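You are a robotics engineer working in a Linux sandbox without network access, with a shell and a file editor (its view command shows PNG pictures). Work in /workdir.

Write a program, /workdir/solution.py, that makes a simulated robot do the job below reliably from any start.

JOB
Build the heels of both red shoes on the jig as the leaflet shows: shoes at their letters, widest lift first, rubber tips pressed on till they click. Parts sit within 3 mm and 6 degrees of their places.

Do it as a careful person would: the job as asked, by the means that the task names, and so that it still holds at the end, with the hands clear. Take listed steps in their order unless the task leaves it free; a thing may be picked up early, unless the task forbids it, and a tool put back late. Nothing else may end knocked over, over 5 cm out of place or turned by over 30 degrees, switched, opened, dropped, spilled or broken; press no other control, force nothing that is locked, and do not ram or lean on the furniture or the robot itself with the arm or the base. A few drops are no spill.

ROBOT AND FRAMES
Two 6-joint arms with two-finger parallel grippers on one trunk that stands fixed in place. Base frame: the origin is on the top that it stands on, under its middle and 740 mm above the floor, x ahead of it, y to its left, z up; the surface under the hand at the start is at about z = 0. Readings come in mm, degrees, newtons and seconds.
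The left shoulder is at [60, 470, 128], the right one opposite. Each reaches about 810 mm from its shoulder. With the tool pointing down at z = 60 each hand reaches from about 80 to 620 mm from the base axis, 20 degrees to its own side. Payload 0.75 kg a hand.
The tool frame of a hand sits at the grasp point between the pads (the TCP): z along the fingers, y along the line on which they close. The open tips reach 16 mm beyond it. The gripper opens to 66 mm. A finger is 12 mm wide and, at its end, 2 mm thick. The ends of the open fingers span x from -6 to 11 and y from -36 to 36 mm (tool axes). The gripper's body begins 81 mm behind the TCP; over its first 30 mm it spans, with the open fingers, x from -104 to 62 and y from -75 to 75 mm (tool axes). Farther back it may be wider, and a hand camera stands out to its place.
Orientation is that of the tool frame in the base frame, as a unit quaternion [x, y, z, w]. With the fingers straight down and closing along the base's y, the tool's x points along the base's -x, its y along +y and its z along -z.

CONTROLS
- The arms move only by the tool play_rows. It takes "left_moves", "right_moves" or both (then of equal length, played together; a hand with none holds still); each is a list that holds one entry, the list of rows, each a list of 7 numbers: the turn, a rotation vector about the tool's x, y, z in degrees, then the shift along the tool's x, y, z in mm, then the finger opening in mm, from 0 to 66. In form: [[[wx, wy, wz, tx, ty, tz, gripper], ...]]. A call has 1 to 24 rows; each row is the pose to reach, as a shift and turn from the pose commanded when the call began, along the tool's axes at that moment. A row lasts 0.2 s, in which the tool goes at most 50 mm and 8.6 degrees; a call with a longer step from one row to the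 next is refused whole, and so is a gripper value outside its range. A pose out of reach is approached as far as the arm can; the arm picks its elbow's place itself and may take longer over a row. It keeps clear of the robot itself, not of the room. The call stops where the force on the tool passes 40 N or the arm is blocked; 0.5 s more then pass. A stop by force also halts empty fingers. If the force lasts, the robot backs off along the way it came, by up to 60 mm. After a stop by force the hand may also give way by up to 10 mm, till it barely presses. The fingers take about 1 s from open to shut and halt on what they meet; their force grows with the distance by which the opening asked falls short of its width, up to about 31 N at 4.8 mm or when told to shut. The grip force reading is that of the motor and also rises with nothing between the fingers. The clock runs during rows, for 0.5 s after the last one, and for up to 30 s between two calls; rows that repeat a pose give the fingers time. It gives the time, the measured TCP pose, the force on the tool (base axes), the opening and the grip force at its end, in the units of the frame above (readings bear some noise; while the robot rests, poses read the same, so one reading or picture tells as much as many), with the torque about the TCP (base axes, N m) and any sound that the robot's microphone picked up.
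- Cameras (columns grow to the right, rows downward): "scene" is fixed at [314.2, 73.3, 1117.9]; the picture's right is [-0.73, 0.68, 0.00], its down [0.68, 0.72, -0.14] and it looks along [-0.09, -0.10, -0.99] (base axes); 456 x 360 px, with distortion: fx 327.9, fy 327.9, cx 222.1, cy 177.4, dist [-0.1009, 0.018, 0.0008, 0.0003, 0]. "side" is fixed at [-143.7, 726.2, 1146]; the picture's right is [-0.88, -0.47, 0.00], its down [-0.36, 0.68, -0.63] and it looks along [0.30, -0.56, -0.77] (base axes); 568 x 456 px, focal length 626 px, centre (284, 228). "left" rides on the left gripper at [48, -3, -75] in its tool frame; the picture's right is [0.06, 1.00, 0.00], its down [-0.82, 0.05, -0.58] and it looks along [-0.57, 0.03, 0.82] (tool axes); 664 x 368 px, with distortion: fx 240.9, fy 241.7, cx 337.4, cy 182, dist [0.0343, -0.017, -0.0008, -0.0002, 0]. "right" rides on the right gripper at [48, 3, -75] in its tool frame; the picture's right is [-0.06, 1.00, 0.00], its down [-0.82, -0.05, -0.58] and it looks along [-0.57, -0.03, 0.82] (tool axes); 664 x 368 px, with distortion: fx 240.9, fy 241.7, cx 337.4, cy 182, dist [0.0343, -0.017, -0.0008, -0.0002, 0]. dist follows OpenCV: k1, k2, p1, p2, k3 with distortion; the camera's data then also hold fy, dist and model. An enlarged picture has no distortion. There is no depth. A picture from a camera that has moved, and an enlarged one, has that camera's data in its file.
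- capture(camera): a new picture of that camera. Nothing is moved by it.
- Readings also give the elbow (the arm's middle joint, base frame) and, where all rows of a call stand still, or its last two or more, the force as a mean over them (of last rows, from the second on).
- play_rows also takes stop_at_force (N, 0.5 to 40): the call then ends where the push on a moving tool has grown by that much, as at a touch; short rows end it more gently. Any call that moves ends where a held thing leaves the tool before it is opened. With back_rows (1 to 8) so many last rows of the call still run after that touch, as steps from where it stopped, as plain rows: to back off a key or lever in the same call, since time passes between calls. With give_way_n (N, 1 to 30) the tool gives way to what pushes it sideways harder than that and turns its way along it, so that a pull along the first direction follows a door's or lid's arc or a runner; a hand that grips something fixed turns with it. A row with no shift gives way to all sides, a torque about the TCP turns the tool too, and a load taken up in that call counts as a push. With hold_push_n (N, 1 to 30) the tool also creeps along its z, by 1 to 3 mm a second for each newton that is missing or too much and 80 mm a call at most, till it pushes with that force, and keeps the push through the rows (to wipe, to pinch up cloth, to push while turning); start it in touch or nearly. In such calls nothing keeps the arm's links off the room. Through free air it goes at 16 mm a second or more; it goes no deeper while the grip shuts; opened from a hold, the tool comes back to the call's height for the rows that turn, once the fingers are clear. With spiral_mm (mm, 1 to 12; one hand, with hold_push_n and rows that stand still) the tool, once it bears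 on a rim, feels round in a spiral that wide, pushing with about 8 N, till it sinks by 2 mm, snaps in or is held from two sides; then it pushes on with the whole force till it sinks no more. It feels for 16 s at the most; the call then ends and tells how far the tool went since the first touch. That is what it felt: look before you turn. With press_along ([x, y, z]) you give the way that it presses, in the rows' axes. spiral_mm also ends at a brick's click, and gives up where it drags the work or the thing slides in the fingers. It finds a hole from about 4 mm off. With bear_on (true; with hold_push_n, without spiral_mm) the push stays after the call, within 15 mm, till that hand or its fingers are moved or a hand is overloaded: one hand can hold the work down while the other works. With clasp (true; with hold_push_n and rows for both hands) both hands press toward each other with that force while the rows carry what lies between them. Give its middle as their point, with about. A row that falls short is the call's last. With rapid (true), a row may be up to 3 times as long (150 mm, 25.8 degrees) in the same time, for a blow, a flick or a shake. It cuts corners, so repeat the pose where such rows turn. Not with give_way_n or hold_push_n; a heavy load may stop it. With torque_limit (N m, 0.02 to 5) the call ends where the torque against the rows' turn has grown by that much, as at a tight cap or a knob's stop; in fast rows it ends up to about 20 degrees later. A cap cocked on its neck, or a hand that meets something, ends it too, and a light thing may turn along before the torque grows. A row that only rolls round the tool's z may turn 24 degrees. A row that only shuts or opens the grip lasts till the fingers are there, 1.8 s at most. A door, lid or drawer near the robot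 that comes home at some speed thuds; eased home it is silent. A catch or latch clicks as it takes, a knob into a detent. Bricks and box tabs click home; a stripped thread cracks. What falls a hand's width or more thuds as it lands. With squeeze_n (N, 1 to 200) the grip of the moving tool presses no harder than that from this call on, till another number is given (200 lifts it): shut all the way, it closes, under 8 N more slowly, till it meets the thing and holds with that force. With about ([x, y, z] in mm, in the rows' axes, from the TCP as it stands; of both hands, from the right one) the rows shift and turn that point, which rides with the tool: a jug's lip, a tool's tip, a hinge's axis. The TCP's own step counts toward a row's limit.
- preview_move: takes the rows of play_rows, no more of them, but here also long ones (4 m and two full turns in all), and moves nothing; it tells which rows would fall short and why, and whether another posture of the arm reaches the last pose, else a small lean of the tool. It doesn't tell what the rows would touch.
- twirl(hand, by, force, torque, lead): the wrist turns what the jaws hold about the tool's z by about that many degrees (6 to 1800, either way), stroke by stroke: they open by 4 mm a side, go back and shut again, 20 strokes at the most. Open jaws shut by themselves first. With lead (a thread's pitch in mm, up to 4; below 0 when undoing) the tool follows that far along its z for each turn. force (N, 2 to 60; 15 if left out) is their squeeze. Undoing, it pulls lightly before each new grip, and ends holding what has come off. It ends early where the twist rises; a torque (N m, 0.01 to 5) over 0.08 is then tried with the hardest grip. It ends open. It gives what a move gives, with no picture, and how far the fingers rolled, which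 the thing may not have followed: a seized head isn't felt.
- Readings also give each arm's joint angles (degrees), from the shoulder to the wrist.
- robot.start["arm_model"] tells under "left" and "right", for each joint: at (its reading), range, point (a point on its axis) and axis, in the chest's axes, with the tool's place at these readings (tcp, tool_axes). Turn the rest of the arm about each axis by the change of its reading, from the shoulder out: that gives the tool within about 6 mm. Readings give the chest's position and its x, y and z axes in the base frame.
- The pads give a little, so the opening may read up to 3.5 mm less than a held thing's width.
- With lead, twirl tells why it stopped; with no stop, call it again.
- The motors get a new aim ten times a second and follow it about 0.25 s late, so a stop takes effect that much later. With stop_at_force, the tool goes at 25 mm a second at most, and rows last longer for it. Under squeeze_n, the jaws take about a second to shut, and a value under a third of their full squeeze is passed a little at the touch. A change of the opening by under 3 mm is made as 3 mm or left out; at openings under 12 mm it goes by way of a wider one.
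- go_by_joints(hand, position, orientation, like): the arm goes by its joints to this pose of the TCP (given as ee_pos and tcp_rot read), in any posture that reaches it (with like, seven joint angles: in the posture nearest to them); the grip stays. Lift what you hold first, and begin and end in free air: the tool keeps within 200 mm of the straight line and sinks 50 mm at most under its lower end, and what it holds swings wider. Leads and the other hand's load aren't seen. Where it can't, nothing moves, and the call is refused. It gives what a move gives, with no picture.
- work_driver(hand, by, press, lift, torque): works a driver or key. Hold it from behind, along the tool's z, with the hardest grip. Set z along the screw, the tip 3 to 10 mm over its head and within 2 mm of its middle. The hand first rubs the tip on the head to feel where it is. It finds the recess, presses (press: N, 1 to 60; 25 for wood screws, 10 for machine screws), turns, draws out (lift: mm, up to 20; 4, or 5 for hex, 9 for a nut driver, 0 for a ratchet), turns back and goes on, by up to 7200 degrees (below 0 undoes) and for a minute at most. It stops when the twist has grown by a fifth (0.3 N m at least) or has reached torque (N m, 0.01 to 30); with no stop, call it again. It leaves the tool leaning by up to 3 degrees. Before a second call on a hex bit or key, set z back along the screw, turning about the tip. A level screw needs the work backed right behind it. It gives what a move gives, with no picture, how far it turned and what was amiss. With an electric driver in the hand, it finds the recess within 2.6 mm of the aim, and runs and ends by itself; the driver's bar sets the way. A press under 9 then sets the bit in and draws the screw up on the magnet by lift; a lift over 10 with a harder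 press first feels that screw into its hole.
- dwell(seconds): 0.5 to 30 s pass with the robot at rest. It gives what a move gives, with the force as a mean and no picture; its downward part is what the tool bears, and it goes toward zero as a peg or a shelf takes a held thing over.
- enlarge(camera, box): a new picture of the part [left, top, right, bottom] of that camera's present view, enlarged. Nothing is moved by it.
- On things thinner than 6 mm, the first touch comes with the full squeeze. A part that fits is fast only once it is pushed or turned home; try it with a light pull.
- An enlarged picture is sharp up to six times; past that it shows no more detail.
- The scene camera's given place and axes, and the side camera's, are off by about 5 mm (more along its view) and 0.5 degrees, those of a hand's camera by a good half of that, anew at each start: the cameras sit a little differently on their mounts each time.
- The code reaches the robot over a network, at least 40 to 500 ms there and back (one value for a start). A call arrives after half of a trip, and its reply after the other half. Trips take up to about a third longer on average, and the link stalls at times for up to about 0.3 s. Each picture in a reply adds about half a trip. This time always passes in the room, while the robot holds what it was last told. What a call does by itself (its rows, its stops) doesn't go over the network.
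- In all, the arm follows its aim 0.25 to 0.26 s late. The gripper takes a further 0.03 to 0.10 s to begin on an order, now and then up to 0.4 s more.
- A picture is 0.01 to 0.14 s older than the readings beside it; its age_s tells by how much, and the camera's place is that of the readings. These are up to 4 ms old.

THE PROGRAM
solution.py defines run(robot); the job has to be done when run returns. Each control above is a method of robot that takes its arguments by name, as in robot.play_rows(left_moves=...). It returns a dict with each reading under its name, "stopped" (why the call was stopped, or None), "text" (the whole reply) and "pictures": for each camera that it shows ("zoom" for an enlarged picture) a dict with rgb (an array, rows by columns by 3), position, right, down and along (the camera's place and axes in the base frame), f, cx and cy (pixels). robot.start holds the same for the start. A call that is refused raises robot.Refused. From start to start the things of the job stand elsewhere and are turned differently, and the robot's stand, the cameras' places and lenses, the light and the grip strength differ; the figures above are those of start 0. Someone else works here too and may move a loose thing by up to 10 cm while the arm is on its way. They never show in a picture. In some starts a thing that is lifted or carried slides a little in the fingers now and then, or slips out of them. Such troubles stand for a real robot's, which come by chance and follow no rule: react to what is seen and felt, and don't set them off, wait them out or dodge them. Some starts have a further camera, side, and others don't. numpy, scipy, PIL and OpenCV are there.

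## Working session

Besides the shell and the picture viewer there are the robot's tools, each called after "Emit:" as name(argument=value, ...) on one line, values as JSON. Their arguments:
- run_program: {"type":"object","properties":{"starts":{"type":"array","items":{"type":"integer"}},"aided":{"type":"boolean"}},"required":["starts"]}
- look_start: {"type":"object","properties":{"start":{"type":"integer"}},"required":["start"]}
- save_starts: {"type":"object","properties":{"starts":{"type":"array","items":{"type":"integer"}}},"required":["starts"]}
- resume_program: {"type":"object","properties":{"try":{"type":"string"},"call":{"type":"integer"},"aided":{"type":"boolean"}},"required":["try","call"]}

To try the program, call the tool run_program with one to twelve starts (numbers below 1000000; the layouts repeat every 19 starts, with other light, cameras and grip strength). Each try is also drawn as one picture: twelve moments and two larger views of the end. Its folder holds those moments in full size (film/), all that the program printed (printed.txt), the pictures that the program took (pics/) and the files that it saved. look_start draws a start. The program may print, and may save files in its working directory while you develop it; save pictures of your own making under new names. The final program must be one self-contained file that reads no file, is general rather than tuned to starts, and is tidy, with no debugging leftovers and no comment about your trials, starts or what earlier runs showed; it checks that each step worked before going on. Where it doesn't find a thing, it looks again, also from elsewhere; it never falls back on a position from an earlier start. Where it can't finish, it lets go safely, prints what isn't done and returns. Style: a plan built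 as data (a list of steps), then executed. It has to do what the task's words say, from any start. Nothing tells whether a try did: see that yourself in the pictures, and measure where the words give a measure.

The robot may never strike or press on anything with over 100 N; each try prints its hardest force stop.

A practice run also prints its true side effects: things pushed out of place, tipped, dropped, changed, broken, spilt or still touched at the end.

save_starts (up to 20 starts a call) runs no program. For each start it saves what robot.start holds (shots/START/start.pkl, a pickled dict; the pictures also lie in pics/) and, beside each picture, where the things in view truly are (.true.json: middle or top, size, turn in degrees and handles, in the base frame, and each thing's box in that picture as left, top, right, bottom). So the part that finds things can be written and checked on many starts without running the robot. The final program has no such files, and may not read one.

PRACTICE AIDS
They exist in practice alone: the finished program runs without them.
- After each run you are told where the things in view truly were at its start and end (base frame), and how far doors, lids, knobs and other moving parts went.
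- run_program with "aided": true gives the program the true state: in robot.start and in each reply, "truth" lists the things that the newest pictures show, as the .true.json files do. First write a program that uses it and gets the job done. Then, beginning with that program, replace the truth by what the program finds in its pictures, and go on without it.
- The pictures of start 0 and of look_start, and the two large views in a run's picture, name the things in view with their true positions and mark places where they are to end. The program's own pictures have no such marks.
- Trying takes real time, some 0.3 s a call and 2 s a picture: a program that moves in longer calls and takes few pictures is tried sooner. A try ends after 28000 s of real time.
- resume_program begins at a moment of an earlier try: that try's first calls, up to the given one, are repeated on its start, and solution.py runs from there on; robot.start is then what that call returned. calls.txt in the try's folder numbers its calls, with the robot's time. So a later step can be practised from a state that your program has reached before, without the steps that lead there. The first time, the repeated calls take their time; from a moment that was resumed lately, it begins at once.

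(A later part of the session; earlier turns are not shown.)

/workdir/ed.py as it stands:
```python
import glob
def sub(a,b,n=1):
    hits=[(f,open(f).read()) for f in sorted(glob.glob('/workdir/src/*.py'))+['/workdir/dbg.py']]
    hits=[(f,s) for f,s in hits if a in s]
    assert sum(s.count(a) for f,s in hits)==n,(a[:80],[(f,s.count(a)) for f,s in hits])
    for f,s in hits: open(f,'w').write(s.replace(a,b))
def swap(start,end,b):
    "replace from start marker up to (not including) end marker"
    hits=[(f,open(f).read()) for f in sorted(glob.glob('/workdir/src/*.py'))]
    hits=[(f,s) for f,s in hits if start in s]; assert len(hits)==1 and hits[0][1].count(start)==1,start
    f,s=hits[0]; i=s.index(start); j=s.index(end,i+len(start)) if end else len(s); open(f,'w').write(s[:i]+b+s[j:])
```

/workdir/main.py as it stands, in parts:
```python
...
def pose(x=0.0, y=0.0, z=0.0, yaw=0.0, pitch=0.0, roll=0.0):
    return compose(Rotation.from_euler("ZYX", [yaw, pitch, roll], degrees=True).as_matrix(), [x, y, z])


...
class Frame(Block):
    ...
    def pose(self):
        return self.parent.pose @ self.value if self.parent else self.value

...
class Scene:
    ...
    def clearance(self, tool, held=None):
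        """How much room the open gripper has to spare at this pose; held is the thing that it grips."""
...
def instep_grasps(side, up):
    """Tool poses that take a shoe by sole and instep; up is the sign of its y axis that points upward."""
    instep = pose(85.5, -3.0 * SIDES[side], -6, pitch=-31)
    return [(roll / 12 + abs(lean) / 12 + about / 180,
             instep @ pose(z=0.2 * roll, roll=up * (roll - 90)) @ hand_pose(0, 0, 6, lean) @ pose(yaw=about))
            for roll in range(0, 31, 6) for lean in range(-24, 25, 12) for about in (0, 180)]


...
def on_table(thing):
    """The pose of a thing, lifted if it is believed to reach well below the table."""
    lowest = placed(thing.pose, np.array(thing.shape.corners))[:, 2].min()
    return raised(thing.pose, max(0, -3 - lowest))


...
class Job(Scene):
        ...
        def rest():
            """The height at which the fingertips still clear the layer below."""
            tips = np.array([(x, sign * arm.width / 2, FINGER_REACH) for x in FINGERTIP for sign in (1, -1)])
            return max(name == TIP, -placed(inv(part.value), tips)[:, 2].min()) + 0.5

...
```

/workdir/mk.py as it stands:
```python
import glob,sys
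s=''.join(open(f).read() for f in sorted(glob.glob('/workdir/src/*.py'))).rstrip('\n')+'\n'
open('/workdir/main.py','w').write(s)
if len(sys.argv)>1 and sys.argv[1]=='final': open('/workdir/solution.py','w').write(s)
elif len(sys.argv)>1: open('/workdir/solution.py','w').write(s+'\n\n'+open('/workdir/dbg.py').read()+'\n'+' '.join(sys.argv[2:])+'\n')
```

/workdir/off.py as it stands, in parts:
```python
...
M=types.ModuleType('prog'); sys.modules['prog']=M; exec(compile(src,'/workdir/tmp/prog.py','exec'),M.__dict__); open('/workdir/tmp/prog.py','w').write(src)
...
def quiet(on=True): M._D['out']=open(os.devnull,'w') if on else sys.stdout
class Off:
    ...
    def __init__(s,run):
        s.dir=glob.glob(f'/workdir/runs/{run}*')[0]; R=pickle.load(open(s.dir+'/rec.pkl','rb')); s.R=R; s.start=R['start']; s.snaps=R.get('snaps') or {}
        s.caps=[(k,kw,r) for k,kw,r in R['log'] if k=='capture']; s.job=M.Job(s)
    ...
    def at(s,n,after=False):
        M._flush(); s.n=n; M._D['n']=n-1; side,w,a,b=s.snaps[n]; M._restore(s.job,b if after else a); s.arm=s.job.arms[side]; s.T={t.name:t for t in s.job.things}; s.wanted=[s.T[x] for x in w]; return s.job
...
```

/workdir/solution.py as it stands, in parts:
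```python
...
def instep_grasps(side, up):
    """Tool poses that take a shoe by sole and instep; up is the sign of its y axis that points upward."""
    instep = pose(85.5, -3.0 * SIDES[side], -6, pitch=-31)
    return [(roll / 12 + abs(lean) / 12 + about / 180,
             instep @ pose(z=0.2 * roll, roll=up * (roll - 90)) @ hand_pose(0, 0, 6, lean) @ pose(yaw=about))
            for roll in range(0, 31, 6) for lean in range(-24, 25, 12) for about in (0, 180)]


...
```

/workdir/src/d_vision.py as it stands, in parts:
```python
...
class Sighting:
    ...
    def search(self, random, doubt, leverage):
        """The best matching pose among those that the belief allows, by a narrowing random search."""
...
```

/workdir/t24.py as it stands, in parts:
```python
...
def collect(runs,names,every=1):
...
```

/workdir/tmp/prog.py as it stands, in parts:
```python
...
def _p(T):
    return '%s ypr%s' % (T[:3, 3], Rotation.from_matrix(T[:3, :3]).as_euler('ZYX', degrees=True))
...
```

View /workdir/tmp/a.png

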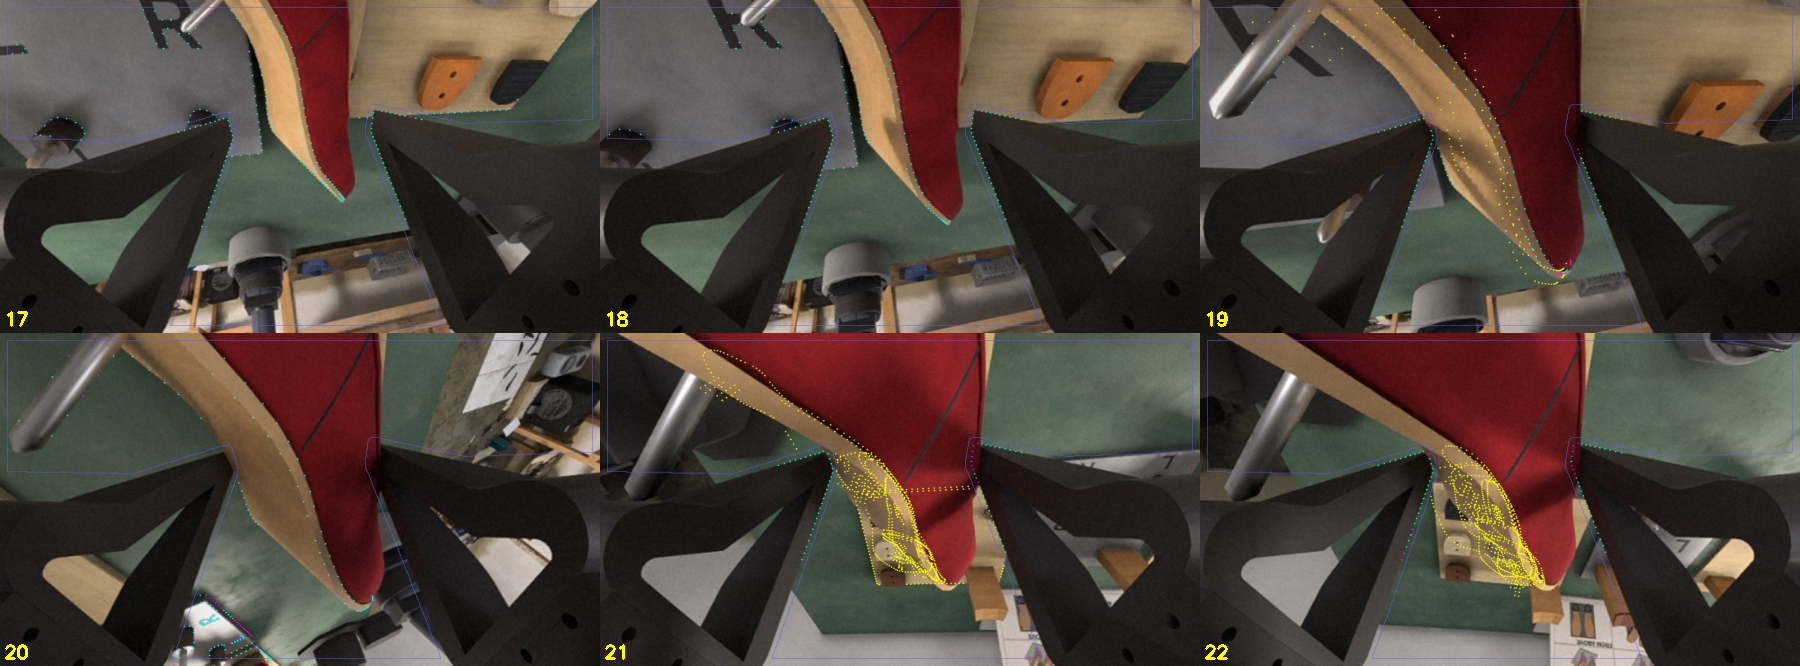

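```bash
cd /workdir && cat > t99.py <<'E'
import glob,re
for f in sorted(glob.glob('runs/0[34]*/trace.txt')):
    L=open(f).read().split('\n')
    for i,l in enumerate(L):
        m=re.match(r' == grasp \[\s*(8\d\.?\d*)\s+(\S+)\s+(\S+)\s*\] ypr\[(.*)\]',l)
        if not m: continue
        adv=w=pose=None; F=None; est=None
        for k in range(i+1,min(i+60,len(L))):
            s=L[k]
            if s.startswith('SETBACK'): pose=pose or s[:50]; break
            if s.startswith(' == advance') and adv is None: adv=re.sub(r'\s+',' ',s[11:]); F=re.search(r'F (\[.*?\])',L[k-1]).group(1)
            if adv and w is None and re.match(r'  play \w+ 1 ',s): w=re.search(r' w (\S+)',s).group(1)
            if w and 'shoe' in s and 'in hand' in s: pose=re.sub(r'\s+',' ',s[s.index('in hand')+8:s.index(' sd')]); break
        print(f[5:-10].ljust(13),re.sub(r'\s+',' ',m.group(4)).ljust(18),'w',w,'adv',adv,'|',pose)
E
python t99.py | cut -c1-170 | tail -75; cat src/e_arm.py
```

```text
035_start205   13.7 -29. 77.1    w 55.4 adv  -0.4 miss [ 0.7 0.4 -0.3] | [-69.1 46.5 -15.1] ypr[-31.7 -8.4 -77.8]
036_start302   0. -31. -90.      w 53.9 adv  -0.4 miss [-0.4 -2.1 -1.5] | [-61.8 -52. -21.5] ypr[34.5 -2.5 87. ]
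036_start306   0. -31. -66.      w 61.8 adv  0.2 miss [ 3.7 -2.4 0.4] | [-67. -46.5 6.3] ypr[29.3 10.8 70.1]
037_start325   0. -31. -66.      w 60.1 adv  0.6 miss [1.7 0.4 0.4] | [-71.7 -44.7 7.4] ypr[28.7 11.2 69.4]
038_start344   0. -31. -66.      w 60.8 adv  0.2 miss [ 3.4 -0.9 0.3] | [-68.8 -44.9 8.9] ypr[29.3 11.7 69.7]
038_start359   0. -31. -90.      w 54.1 adv  0.1 miss [-0.3 -1.3 -0.5] | [-71.7 -46.8 -9.4] ypr[29.8 0.4 88.9]
040_start363   0. -31. -66.      w 60.1 adv  0.5 miss [ 0.9 -1.1 0.4] | [-73.9 -45.8 3.2] ypr[29.1 8.7 72.4]
040_start378   0. -31. -90.      w 53.8 adv  -1.7 miss [-0.9 -0.1 -2. ] | [-71.2 -48.4 -9.3] ypr[31.2 0.1 88.7]
041_start112   0. -31. -90.      w 53.4 adv  -0.2 miss [ 0.1 -0.7 -0.6] | [-71.9 -49.5 -9.1] ypr[30.6 -0.4 89.7]
041_start302   0. -31. -90.      w 55.0 adv  -0.2 miss [ 0.8 -0.9 -0.7] | [-69.6 -47. -10.3] ypr[31.1 -0.6 89.9]
041_start344   0. -31. -66.      w 59.7 adv  -0.2 miss [-0.3 1. -0.3] | [-71.3 -44.1 6.4] ypr[28.2 11.4 68.8]
041_start378   0. -31. -90.      w 54.0 adv  -1.3 miss [-0.6 -0.9 -1.8] | [-70.8 -48.5 -9.9] ypr[30.8 -0.4 89. ]
042_start230   0. -31. -66.      w 61.2 adv  -1.5 miss [-0.2 -0. -1.5] | [-71.5 -45.4 6.3] ypr[29. 9.8 70.5]
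042_start245   0. -31. -90.      w 54.5 adv  0.4 miss [ 0.3 -2.2 -0.7] | [-70.7 -49.5 -11.6] ypr[31.3 -1. 89. ]
042_start378   0. -31. -90.      w 54.0 adv  -0.4 miss [-1. -2.4 -1.5] | [-63.2 -50.9 -19.6] ypr[29.7 -1.7 86.1]
042_start382   0. -31. -66.      w None adv None | SETBACK the right shoe is not where it was call 43
042_start382   0. -31. -66.      w 61.7 adv  0.3 miss [0.2 0. 0.2] | [-62.3 -49.2 -6.1] ypr[31.5 6.8 71.9]
042_start397   0. -31. -90.      w 55.8 adv  -1.5 miss [-0.1 -1.6 -2.4] | [-68.7 -52. -6.5] ypr[32. 0.5 88.5]
043_start226   0. -31. -90.      w 54.1 adv  -0.1 miss [-0.3 -0.4 -0.3] | [-72.2 -46.8 -10.1] ypr[30.5 -0.9 89.8]
043_start249   0. -31. -60.      w 64.2 adv  -0.1 miss [ 4.5 -1.6 -0.2] | [-63.1 -43.9 19.5] ypr[31.9 15.9 62.2]
043_start264   0. -31. -90.      w 53.3 adv  -1.0 miss [-0.9 -1. -1.5] | [-73.3 -48.8 -6.5] ypr[29.8 0.8 89.1]
045_start268   0. -31. -66.      w 61.8 adv  -1.2 miss [ 0.3 0.7 -1.4] | [-67.9 -43. 8.8] ypr[31. 11.7 73.1]
045_start283   0. -31. -90.      w 54.0 adv  -0.4 miss [-0.6 -1. -0.9] | [-71. -47.6 -8.7] ypr[31. 0.1 88.8]
045_start287   0. -31. -72.      w None adv None | SETBACK the right shoe is not where it was call 43
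045_start287  180. 31. 66.       w 60.0 adv  -0.8 miss [ 0.4 0.6 -1. ] | [70.8 45.8 -0.8] ypr[-151.4 7.5 75.7]
045_start401   0. -31. -66.      w 60.4 adv  -1.0 miss [-0.2 0.9 -1.1] | [-69.2 -46.2 13.6] ypr[32.3 11.4 69.4]
045_start416   0. -31. -84.      w 57.7 adv  -0.5 miss [ 2.2 -0.2 -0.6] | [-65. -45.8 -1.2] ypr[30. 4. 83.]
045_start420   0. -31. -66.      w 62.1 adv  -0.9 miss [ 3.6 -2.4 -0.7] | [-67.9 -45.6 9.9] ypr[29.3 11.4 69. ]
045_start435   0. -31. -90.      w 56.5 adv  -0.0 miss [ 0.4 -1.5 -0.8] | [-69.6 -49. -8.8] ypr[31.3 0. 88.6]
045_start439   0. -31. -66.      w 62.1 adv  -1.6 miss [ 3.4 -2. -1.6] | [-65.5 -47.8 -3.5] ypr[30.1 6.2 76.9]
045_start454   0. -31. -90.      w 55.4 adv  0.5 miss [ 0.4 -0.3 0.4] | [-67.2 -51.1 -9.6] ypr[33. 0. 89.1]
045_start458   0. -31. -60.      w 65.3 adv  -2.7 miss [ 4.5 -5.2 -2.5] | SETBACK the right shoe has yet to be taken by its 
045_start477   0. -31. -66.      w 60.3 adv  -1.3 miss [ 0.3 0.7 -1.5] | [-70.2 -49.8 3.4] ypr[33.3 9.8 74.9]
045_start496   0. -31. -66.      w 61.2 adv  -1.0 miss [-0.1 -0.6 -0.9] | SETBACK the right shoe is not in the fingers call 
045_start496  180. 31. 66.       w 59.4 adv  -0.0 miss [-0.2 -0.4 0. ] | [70.5 45.6 1.5] ypr[-151.2 8.6 74.3]
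046_start1009  0. -31. -78.      w 54.4 adv  0.6 miss [-0.2 -0.1 0.7] | [-74.1 -45. -0.1] ypr[30.4 4.2 81.2]
046_start1024  0. -31. -90.      w 54.9 adv  0.3 miss [ 0.6 -1.5 -0.4] | [-69. -47.8 -12. ] ypr[29.8 -0.6 89.8]
046_start1028  0. -31. -66.      w 60.8 adv  0.4 miss [0.1 0.3 0.4] | [-69.4 -48.3 3.2] ypr[31.5 8.3 72.2]
046_start287   0. -31. -66.      w 61.2 adv  -1.2 miss [ 3.3 -2.6 -1.2] | [-68.2 -46.2 -9.2] ypr[28.8 6.1 74. ]
046_start401   0. -31. -60.      w 65.0 adv  0.8 miss [ 3.9 -2.8 0.8] | [-62. -40.6 19.7] ypr[29.9 20.1 57.6]
046_start416   0. -31. -90.      w 54.9 adv  -0.3 miss [ 0.9 -2.4 -1.5] | [-68.1 -50.2 -7.8] ypr[30.7 1.2 89. ]
046_start477   0. -31. -60.      w 64.5 adv  -2.1 miss [ 3.9 -1.3 -2.5] | SETBACK the right shoe is not in the fingers call 
046_start477  180. 31. 72.       w 58.2 adv  0.4 miss [ 1.2 -0.4 0.2] | [68.5 46. -0.5] ypr[-149.9 5.7 76.1]
046_start496   0. -31. -60.      w 65.4 adv  3.7 miss [ 4.8 -2.3 3.5] | [-60. -39.8 21.2] ypr[30.3 22.3 54.6]
046_start496   0. -31. -90.      w 53.7 adv  -1.0 miss [ 0.3 -0.2 -0.9] | [-72. -49.1 -7.9] ypr[32. -0.4 88.7]
# ---------------------------------------------------------------- the arms

JOINTS = [0, 1, 3, 4, 5, 6]
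OPEN = 66.0
FINGER_REACH = 16.7
# Where the two corners of a fingertip lie on the tool's x.
FINGERTIP = (-1.9, 8.2)
# The elbow's bend at the arm's longest reach, and the least with which it does fine work.
FULL_STRETCH, LEAST_BEND = 26.0, 55.0
# With the elbow bent farther than this, the hand comes close to its own shoulder.
FOLDED = 140.0
# How far the joints may stand off their readings: for good, and changing with posture and load.
BIAS = np.array([2.0, 2.0, 2.0, 3.0, 3.0, 3.0])
FLEX = np.array([0.15, 0.25, 0.3, 0.25, 0.3, 0.25])
# Each joint comes up to a precise pose from this far off, so that its friction is the same every time.
# The shoulder always comes from above; the others come the way that they will go on.
RUN_UP = np.array([0.8, -2.2, -1.5, 1.0, 1.3, 1.5])
EITHER_WAY = np.array([True, False, True, True, True, True])
# How far shoulder and elbow give way, in degrees for each N m.
COMPLIANCE = np.array([0, 0.39, 0.305, 0, 0, 0])
# How far a thing may slide in the fingers, in the tool's axes.
SLIDE = np.array([2.0, 5.0, 3.0, 3.0, 0.5, 3.0])


class Arm:
    """One arm: its readings, the pose last commanded, and the frames that truly ride on it."""

    def __init__(self, robot, side, belief):
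        self.robot, self.side, self.belief = robot, side, belief
        start, model = robot.start, robot.start["arm_model"][side]
        chest = compose(np.transpose(start["chest axes"]), start["chest position"])
        axes, points = unit(np.array(model["axis"])[JOINTS]), np.array(model["point"])[JOINTS]
        self.screws = np.c_[axes, DEG * np.cross(points, axes)] @ adjoint(chest).T
        self.home = chest @ compose(Rotation.from_matrix(np.transpose(model["tool_axes"])).as_matrix(), model["tcp"])
        self.home_angles = np.array(model["at"])[JOINTS]
        self.range = np.array(model["range"], float)[JOINTS].T
        self.limits = self.range + [[2], [-2]]
        self.limits[0, 2] = FULL_STRETCH
        self.stand = belief.add(Frame(np.eye(4)), spread(0.15, 0.1, 2, 2))
        self.bias, self.flex = belief.add(Offsets(), BIAS), belief.add(Offsets(), FLEX)
        self.angles, self.force = self.home_angles, np.zeros(3)
        self.note(start)
        self.lens = inv(self.reading) @ self.camera_reading(start["pictures"][side])
        self.camera = belief.add(Frame(self.lens, self), spread(0.4, 0.4, 2.5, 6))
        self.fingers = belief.add(Thing(f"{side} fingers", finger_shape(OPEN), self), spread(0.3, 0.3, 0.6, 0.6))
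        self.aim, self.grip, self.load, self.sounds = self.reading, OPEN, None, ""
        self.lag, self.slack, self.wound, self.visited = np.zeros(6), np.zeros(6), RUN_UP, self.angles

    # ------------------------------------------------------------ kinematics

    def forward(self, angles):
        """The tool's pose at these joint angles, and its Jacobian."""
        frame, columns = np.eye(4), []
        for screw, link in zip(self.screws, exp(self.screws * (angles - self.home_angles)[:, None])):
            columns.append(adjoint(frame) @ screw)
            frame = frame @ link
        return frame @ self.home, np.transpose(columns)

    def inverse(self, goal, angles, limits):
        """The joint angles within the limits that come closest to the goal, a degree counting as a millimetre."""
        angles = np.clip(angles, *limits)
        for _ in range(40):
            frame, jacobian = self.forward(angles)
            jacobian, miss = adjoint(inv(frame)) @ jacobian, log(inv(frame) @ goal)
            step = lsq_linear(np.r_[jacobian, 0.14 * np.eye(6)], np.r_[miss, np.zeros(6)],
                              np.clip(limits - angles, -15, 15), "bvls").x
            angles = angles + step
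            if abs(step).max() < 0.003:
                break
        return angles

    def posture(self, goal):
        """The joint readings at which the tool truly stands at the goal, and by how much it falls short."""
        offsets, goal = self.bias.value + self.flex.value, inv(self.stand.pose) @ goal
        results = []
        for seed in [self.angles + offsets] + [np.r_[self.home_angles[:3], 0, 90, roll] for roll in (0, -120, 120)]:
            angles = self.inverse(goal, seed, self.limits)
            results.append((angles - offsets, norm(log(inv(goal) @ self.forward(angles)[0])) + 99 * (angles[4] < 8)))
            if results[-1][1] < 0.1:
                break
        return min(results, key=lambda result: round(result[1]))

    def angles_for(self, goal):
        return self.posture(goal)[0]

    def state(self):
        stand, jacobian = self.stand.state()
        frame, columns = self.forward(self.angles + self.bias.value + self.flex.value)
        jacobian[:, self.bias.at] = jacobian[:, self.flex.at] = adjoint(stand) @ columns
        return stand @ frame @ self.remainder, jacobian

    @property
    def pose(self):
        return self.state()[0]

    # ------------------------------------------------------------ readings

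    @staticmethod
    def camera_reading(data):
        axes = np.transpose([data["right"], data["down"], data["along"]])
        return compose(Rotation.from_matrix(axes).as_matrix(), data["position"])

    def set_reading(self, reading, rough_angles, strain=0.0):
        """Takes a new reading; the joints' flex changes with their angles, and with the force by strain."""
        angles = self.inverse(reading, rough_angles, self.range)
        keep = np.exp(-0.5 * ((norm(angles - self.angles) / 35) ** 2 + (strain / 12) ** 2))
        self.flex.value = self.flex.value * keep
        self.flex.loosen(FLEX * np.sqrt(1.003 - keep ** 2), keep)
        self.reading, self.angles = reading, angles
        self.remainder = inv(self.forward(angles)[0]) @ reading

    def note(self, reply):
        read = {key.removeprefix(self.side + "_"): value for key, value in reply.items()}
        self.set_reading(compose(Rotation.from_quat(read["tcp_rot"]).as_matrix(), read["ee_pos"]),
                         np.array(read["joint angles"])[JOINTS], norm(read["contact_force"] - self.force))
        self.width, self.force, self.reply = read["width"], np.array(read["contact_force"]), reply

    def photograph(self):
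        data = self.robot.capture(camera=self.side)["pictures"][self.side]
        self.set_reading(self.camera_reading(data) @ inv(self.lens), self.angles)
        return Picture(data, self.camera, self.fingers, self.width)

    def trail(self):
        """How far the joints are behind their command."""
        return self.inverse(self.aim, self.angles, self.range) - self.angles

    # ------------------------------------------------------------ moving

    def aim_at(self, angles):
        return self.forward(np.clip(angles + self.lag, *self.limits))[0]

    def play(self, aims):
        """Commands these poses in turn."""
        for first in range(0, len(aims), 24):
            steps, width = [inv(self.aim) @ aim for aim in aims[first:first + 24]], self.width
            rows = [[*turn_of(step).tolist(), *step[:3, 3].tolist(), self.grip] for step in steps]
            try:
                self.note(self.robot.play_rows(**{f"{self.side}_moves": [rows]}))
            except self.robot.Refused as refusal:
                raise Setback(f"a move of the {self.side} arm was refused: {refusal}") from None
            stopped, short = self.reply["stopped"], "out of reach" in self.reply["text"]
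            self.aim = self.reading if stopped else self.aim_at(self.angles) if short else self.aim @ steps[-1]
            self.sounds += str(self.reply.get("heard") or "")
            if self.load and self.width < 25:
                thing = self.let_go()
                thing.found = False
                raise Setback(f"the {thing.name} is not in the fingers")
            if self.load and 0.7 < abs(self.width - width) < 5:
                self.load.loosen(SLIDE)
            if stopped or short:
                raise Setback(f"the {self.side} arm was {stopped or 'out of reach'}")

    def let_go(self, parent=None):
        thing, self.load = self.load, None
        thing.hand_to(parent)
        return thing

    def route(self, postures, pace):
        """Commands that lead through these postures: straight, or joint by joint where the wrist swings far."""
        aims, last = [self.aim], self.angles
        for angles in postures:
            if abs(angles - last)[3:].max() < 60:
                aims += between(aims[-1], self.aim_at(angles), pace)
            else:
                for part in stages(abs(angles - last).max() / 4):
                    aim = self.aim_at(last + part * (angles - last))
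                    short = offset(aims[-1], aim)[2] < 8 and norm((aim - aims[-1])[:3, 3]) < 45
                    aims += [aim] if short else between(aims[-1], aim, pace)
            last = angles
        return aims[1:]

    def move(self, *goals, pace=36.0):
        """Takes the tool through these true poses."""
        self.play(self.route([self.angles_for(goal) for goal in goals], pace))

    def approach(self, goal, away=UP, via=(), pace=36.0):
        """Brings the tool to the goal from the side away, with its joints' friction taken up."""
        angles = self.angles_for(goal)
        leaving = self.angles_for(pose(*10 * away) @ goal) - angles
        run_up = np.where(EITHER_WAY & (leaving * RUN_UP < -0.1 * RUN_UP ** 2), -RUN_UP, RUN_UP)
        self.lag += (np.sign(self.wound) - np.sign(run_up)) * self.slack / 2
        self.wound, again = run_up, abs(angles - self.visited).max() < 3 and (run_up == self.wound).all()
        aims = self.route([self.angles_for(way) for way in via] + [angles + run_up], pace)
        self.play(aims + [self.aim_at(angles + run_up * part) for part in (1, 0.7, 0.45, 0.25, 0.1, 0, 0)])
        self.lag += (np.clip(self.trail(), -12, 12) - self.lag) * (0.6 if again else 1)
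        self.visited = angles

    def gauge_friction(self):
        """Measures how much command each joint swallows when it turns back."""
        self.approach(self.pose)
        self.play(between(self.aim, self.aim_at(self.angles + 1.5 * self.wound), 15))
        self.slack = np.minimum(abs(self.trail() - self.lag), abs(RUN_UP))

    def advance(self, goal, away=UP, extra=0.0):
        """Goes on to the goal, pushing by up to extra beyond it; gives how far the tool stays short of it."""
        end = self.aim_at(self.angles_for(goal))
        self.play(between(self.aim, end, 5) + [end])
        while (short := offset(self.pose, goal, away)[1]) > 0.8 and extra > 0:
            push = min(short + 0.3, extra)
            extra -= push
            self.play([pose(*-push * part * away) @ self.aim for part in (0.5, 1, 1)])
        return short

    def effort(self, force):
        """The further command with which the joints pull the tool straight up with this force."""
        frame, jacobian = self.forward(self.angles)
        return force * COMPLIANCE * (adjoint(pose(*-frame[:3, 3])) @ jacobian)[5] / DEG / 1000

    def push(self, forces, done):
        """Pushes straight down with each of these forces in turn till done(), and eases off again."""
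        start = self.aim
        angles = self.angles + self.trail()
        for force in forces:
            aim = self.forward(angles - self.effort(force))[0]
            self.play(between(self.aim, aim, 6) + [aim])
            if done():
                break
        self.play(between(self.aim, start, 12))

    def rise(self, height, weight=0.0, pace=14.0):
        """Goes straight up, making up for the joints' friction and for a new load of this weight."""
        here = self.pose
        angles = self.angles_for(raised(here, height))
        way = np.sign(self.angles_for(raised(here, 10)) - self.angles_for(here))
        turning = (way * self.wound > 0) & (abs(angles - self.angles) > 0.7)
        extra = np.where(turning, way * self.slack, 0) + self.effort(weight)
        first = self.aim_at(self.angles + extra)
        self.play(between(self.aim, first, 15) + between(first, self.aim_at(angles + extra), pace))

        self.grip = opening
        self.play([self.aim])
```

```bash
cd /workdir && cat > t100.py <<'E'
from off import *
import sys,re,gc
quiet()
for run in sys.argv[1:]:
    L=open(glob.glob(f'runs/{run}')[0]+'/trace.txt').read().split('\n')
    i=next(k for k,l in enumerate(L) if re.match(r' == grasp \[\s*8',l))
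    n=next(int(l.split()[1]) for l in L[i::-1] if l.startswith('PIC'))
    O=Off(run); j=O.at(n,True); shoe=j.shoes['right']; arm=j.arms['right']; up=np.sign(shoe.pose[2,1]); rest=M.on_table(shoe)
    G=M.instep_grasps('right',up); rows={}
    k=0
    for roll in range(0,31,6):
        best=[]
        for lean in range(-24,25,12):
            for about in (0,180):
                tool=rest@G[k][1]; k+=1
                poses=[M.pose(*d*-tool[:3,2])@tool for d in (0,25,50)]
                room=min(j.clearance(p,shoe) for p in poses)
                best.append((round(room,1),lean,about))
        rows[roll]=(max(b for b in best if b[1]==0 and b[2]==0)[0],max(best))
    print(run,M._p(shoe.pose),' '.join('%d:%s'%(r,v) for r,v in rows.items() if r>=12).replace('np.float64',''))
    del O,j; gc.collect()
E
timeout 550 python t100.py 043_start249 045_start458 046_start401 046_start477 046_start496 046_start287 046_start1009 046_start1028 045_start420 2>&1 | cut -c1-230
```

```text
043_start249 [366.2 -12.3  44.4] ypr[-147.3    9.1   67. ] 12:((-3.9), ((-2.9), -24, 0)) 18:((-2.0), ((-2.0), 0, 0)) 24:((-0.2), ((0.3), -12, 180)) 30:((1.7), ((2.0), 12, 0))
045_start458 [366.8 -11.6  45.7] ypr[-145.7    3.3   67.8] 12:((-2.8), ((-2.4), -24, 180)) 18:((-0.6), ((0.1), 12, 0)) 24:((-0.2), ((0.2), 12, 0)) 30:((3.6), ((3.7), -12, 180))
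046_start401 [365.9 -13.2  45.2] ypr[-145.8    3.3   68. ] 12:((-3.0), ((-2.1), -24, 180)) 18:((-0.9), ((-0.1), -12, 180)) 24:((0.1), ((0.2), -12, 180)) 30:((3.5), ((4.0), -12, 180))
046_start477 [367.3 -12.9  45.5] ypr[-146.1    3.    67.9] 12:((-2.4), ((-1.5), -24, 0)) 18:((-0.5), ((0.2), 12, 0)) 24:((0.9), ((1.0), -12, 180)) 30:((4.2), ((4.7), -12, 180))
046_start496 [369.2 -11.8  40.7] ypr[-145.5    1.2   67.8] 12:((-3.3), ((-2.9), 0, 180)) 18:((-0.7), ((0.2), -12, 180)) 24:((-0.5), ((0.1), -12, 180)) 30:((3.1), ((3.1), 0, 0))
046_start287 [372.7 -10.9  30.2] ypr[-146.2    2.6   72.6] 12:((-3.3), ((-2.5), 12, 0)) 18:((-2.6), ((-0.9), -24, 0)) 24:((1.5), ((1.5), 0, 0)) 30:((2.5), ((4.4), -12, 0))
046_start1009 [373.3 -15.5  12.6] ypr[-146.2   -7.7   80.4] 12:((3.3), ((5.3), -24, 0)) 18:((5.7), ((6.3), -24, 0)) 24:((6.3), ((9.6), -12, 0)) 30:((6.6), ((6.6), 0, 0))
046_start1028 [363.7 -13.5  46. ] ypr[-145.9    2.9   68.1] 12:((-1.6), ((-0.8), -24, 0)) 18:((-1.0), ((-0.1), -12, 180)) 24:((1.7), ((1.8), -12, 180)) 30:((5.0), ((5.5), -12, 180))
045_start420 [374.  -12.2  35.3] ypr[-146.1    6.6   74.9] 12:((-3.4), ((-1.5), -24, 0)) 18:((0.7), ((1.2), 24, 0)) 24:((2.3), ((4.0), -12, 0)) 30:((3.1), ((4.9), -12, 0))
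```

```bash
cd /workdir && python - <<'E'
from ed import *
sub("for roll in range(0, 31, 6) for lean in range(-24, 25, 12)","for roll in range(0, 25, 6) for lean in range(-24, 25, 12)")
E
python mk.py final && awk 'length>120' solution.py; grep -c "_D\b\|_say" solution.py; python -c "import ast;ast.parse(open('solution.py').read())"; wc -l solution.py; cp solution.py tmp/final_047.py; head -30 solution.py
```

```text
0
1758 solution.py
"""Builds the heels of both red shoes on the heeling jig.

Each hand works on the shoe and the parts of its own side. The hand cameras fit outline models of
the things to every picture, and one Kalman filter turns these fits into the poses of the things and
the errors of the arms. The job itself is the list PLAN at the end of the file.

Lengths are in mm, angles in degrees. A pose is a 4 x 4 matrix; a twist is a turn and a shift.
"""
from collections import namedtuple
from functools import cached_property
from itertools import cycle

import cv2
import numpy as np
from numpy.linalg import inv, norm
from scipy.optimize import lsq_linear
from scipy.spatial import ConvexHull
from scipy.spatial.transform import Rotation

DEG = np.pi / 180
UP = np.array([0.0, 0.0, 1.0])
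SIDES = {"right": -1, "left": 1}
OTHER = {"right": "left", "left": "right"}


class Setback(Exception):
    """A step did not work out."""


# ---------------------------------------------------------------- geometry
```

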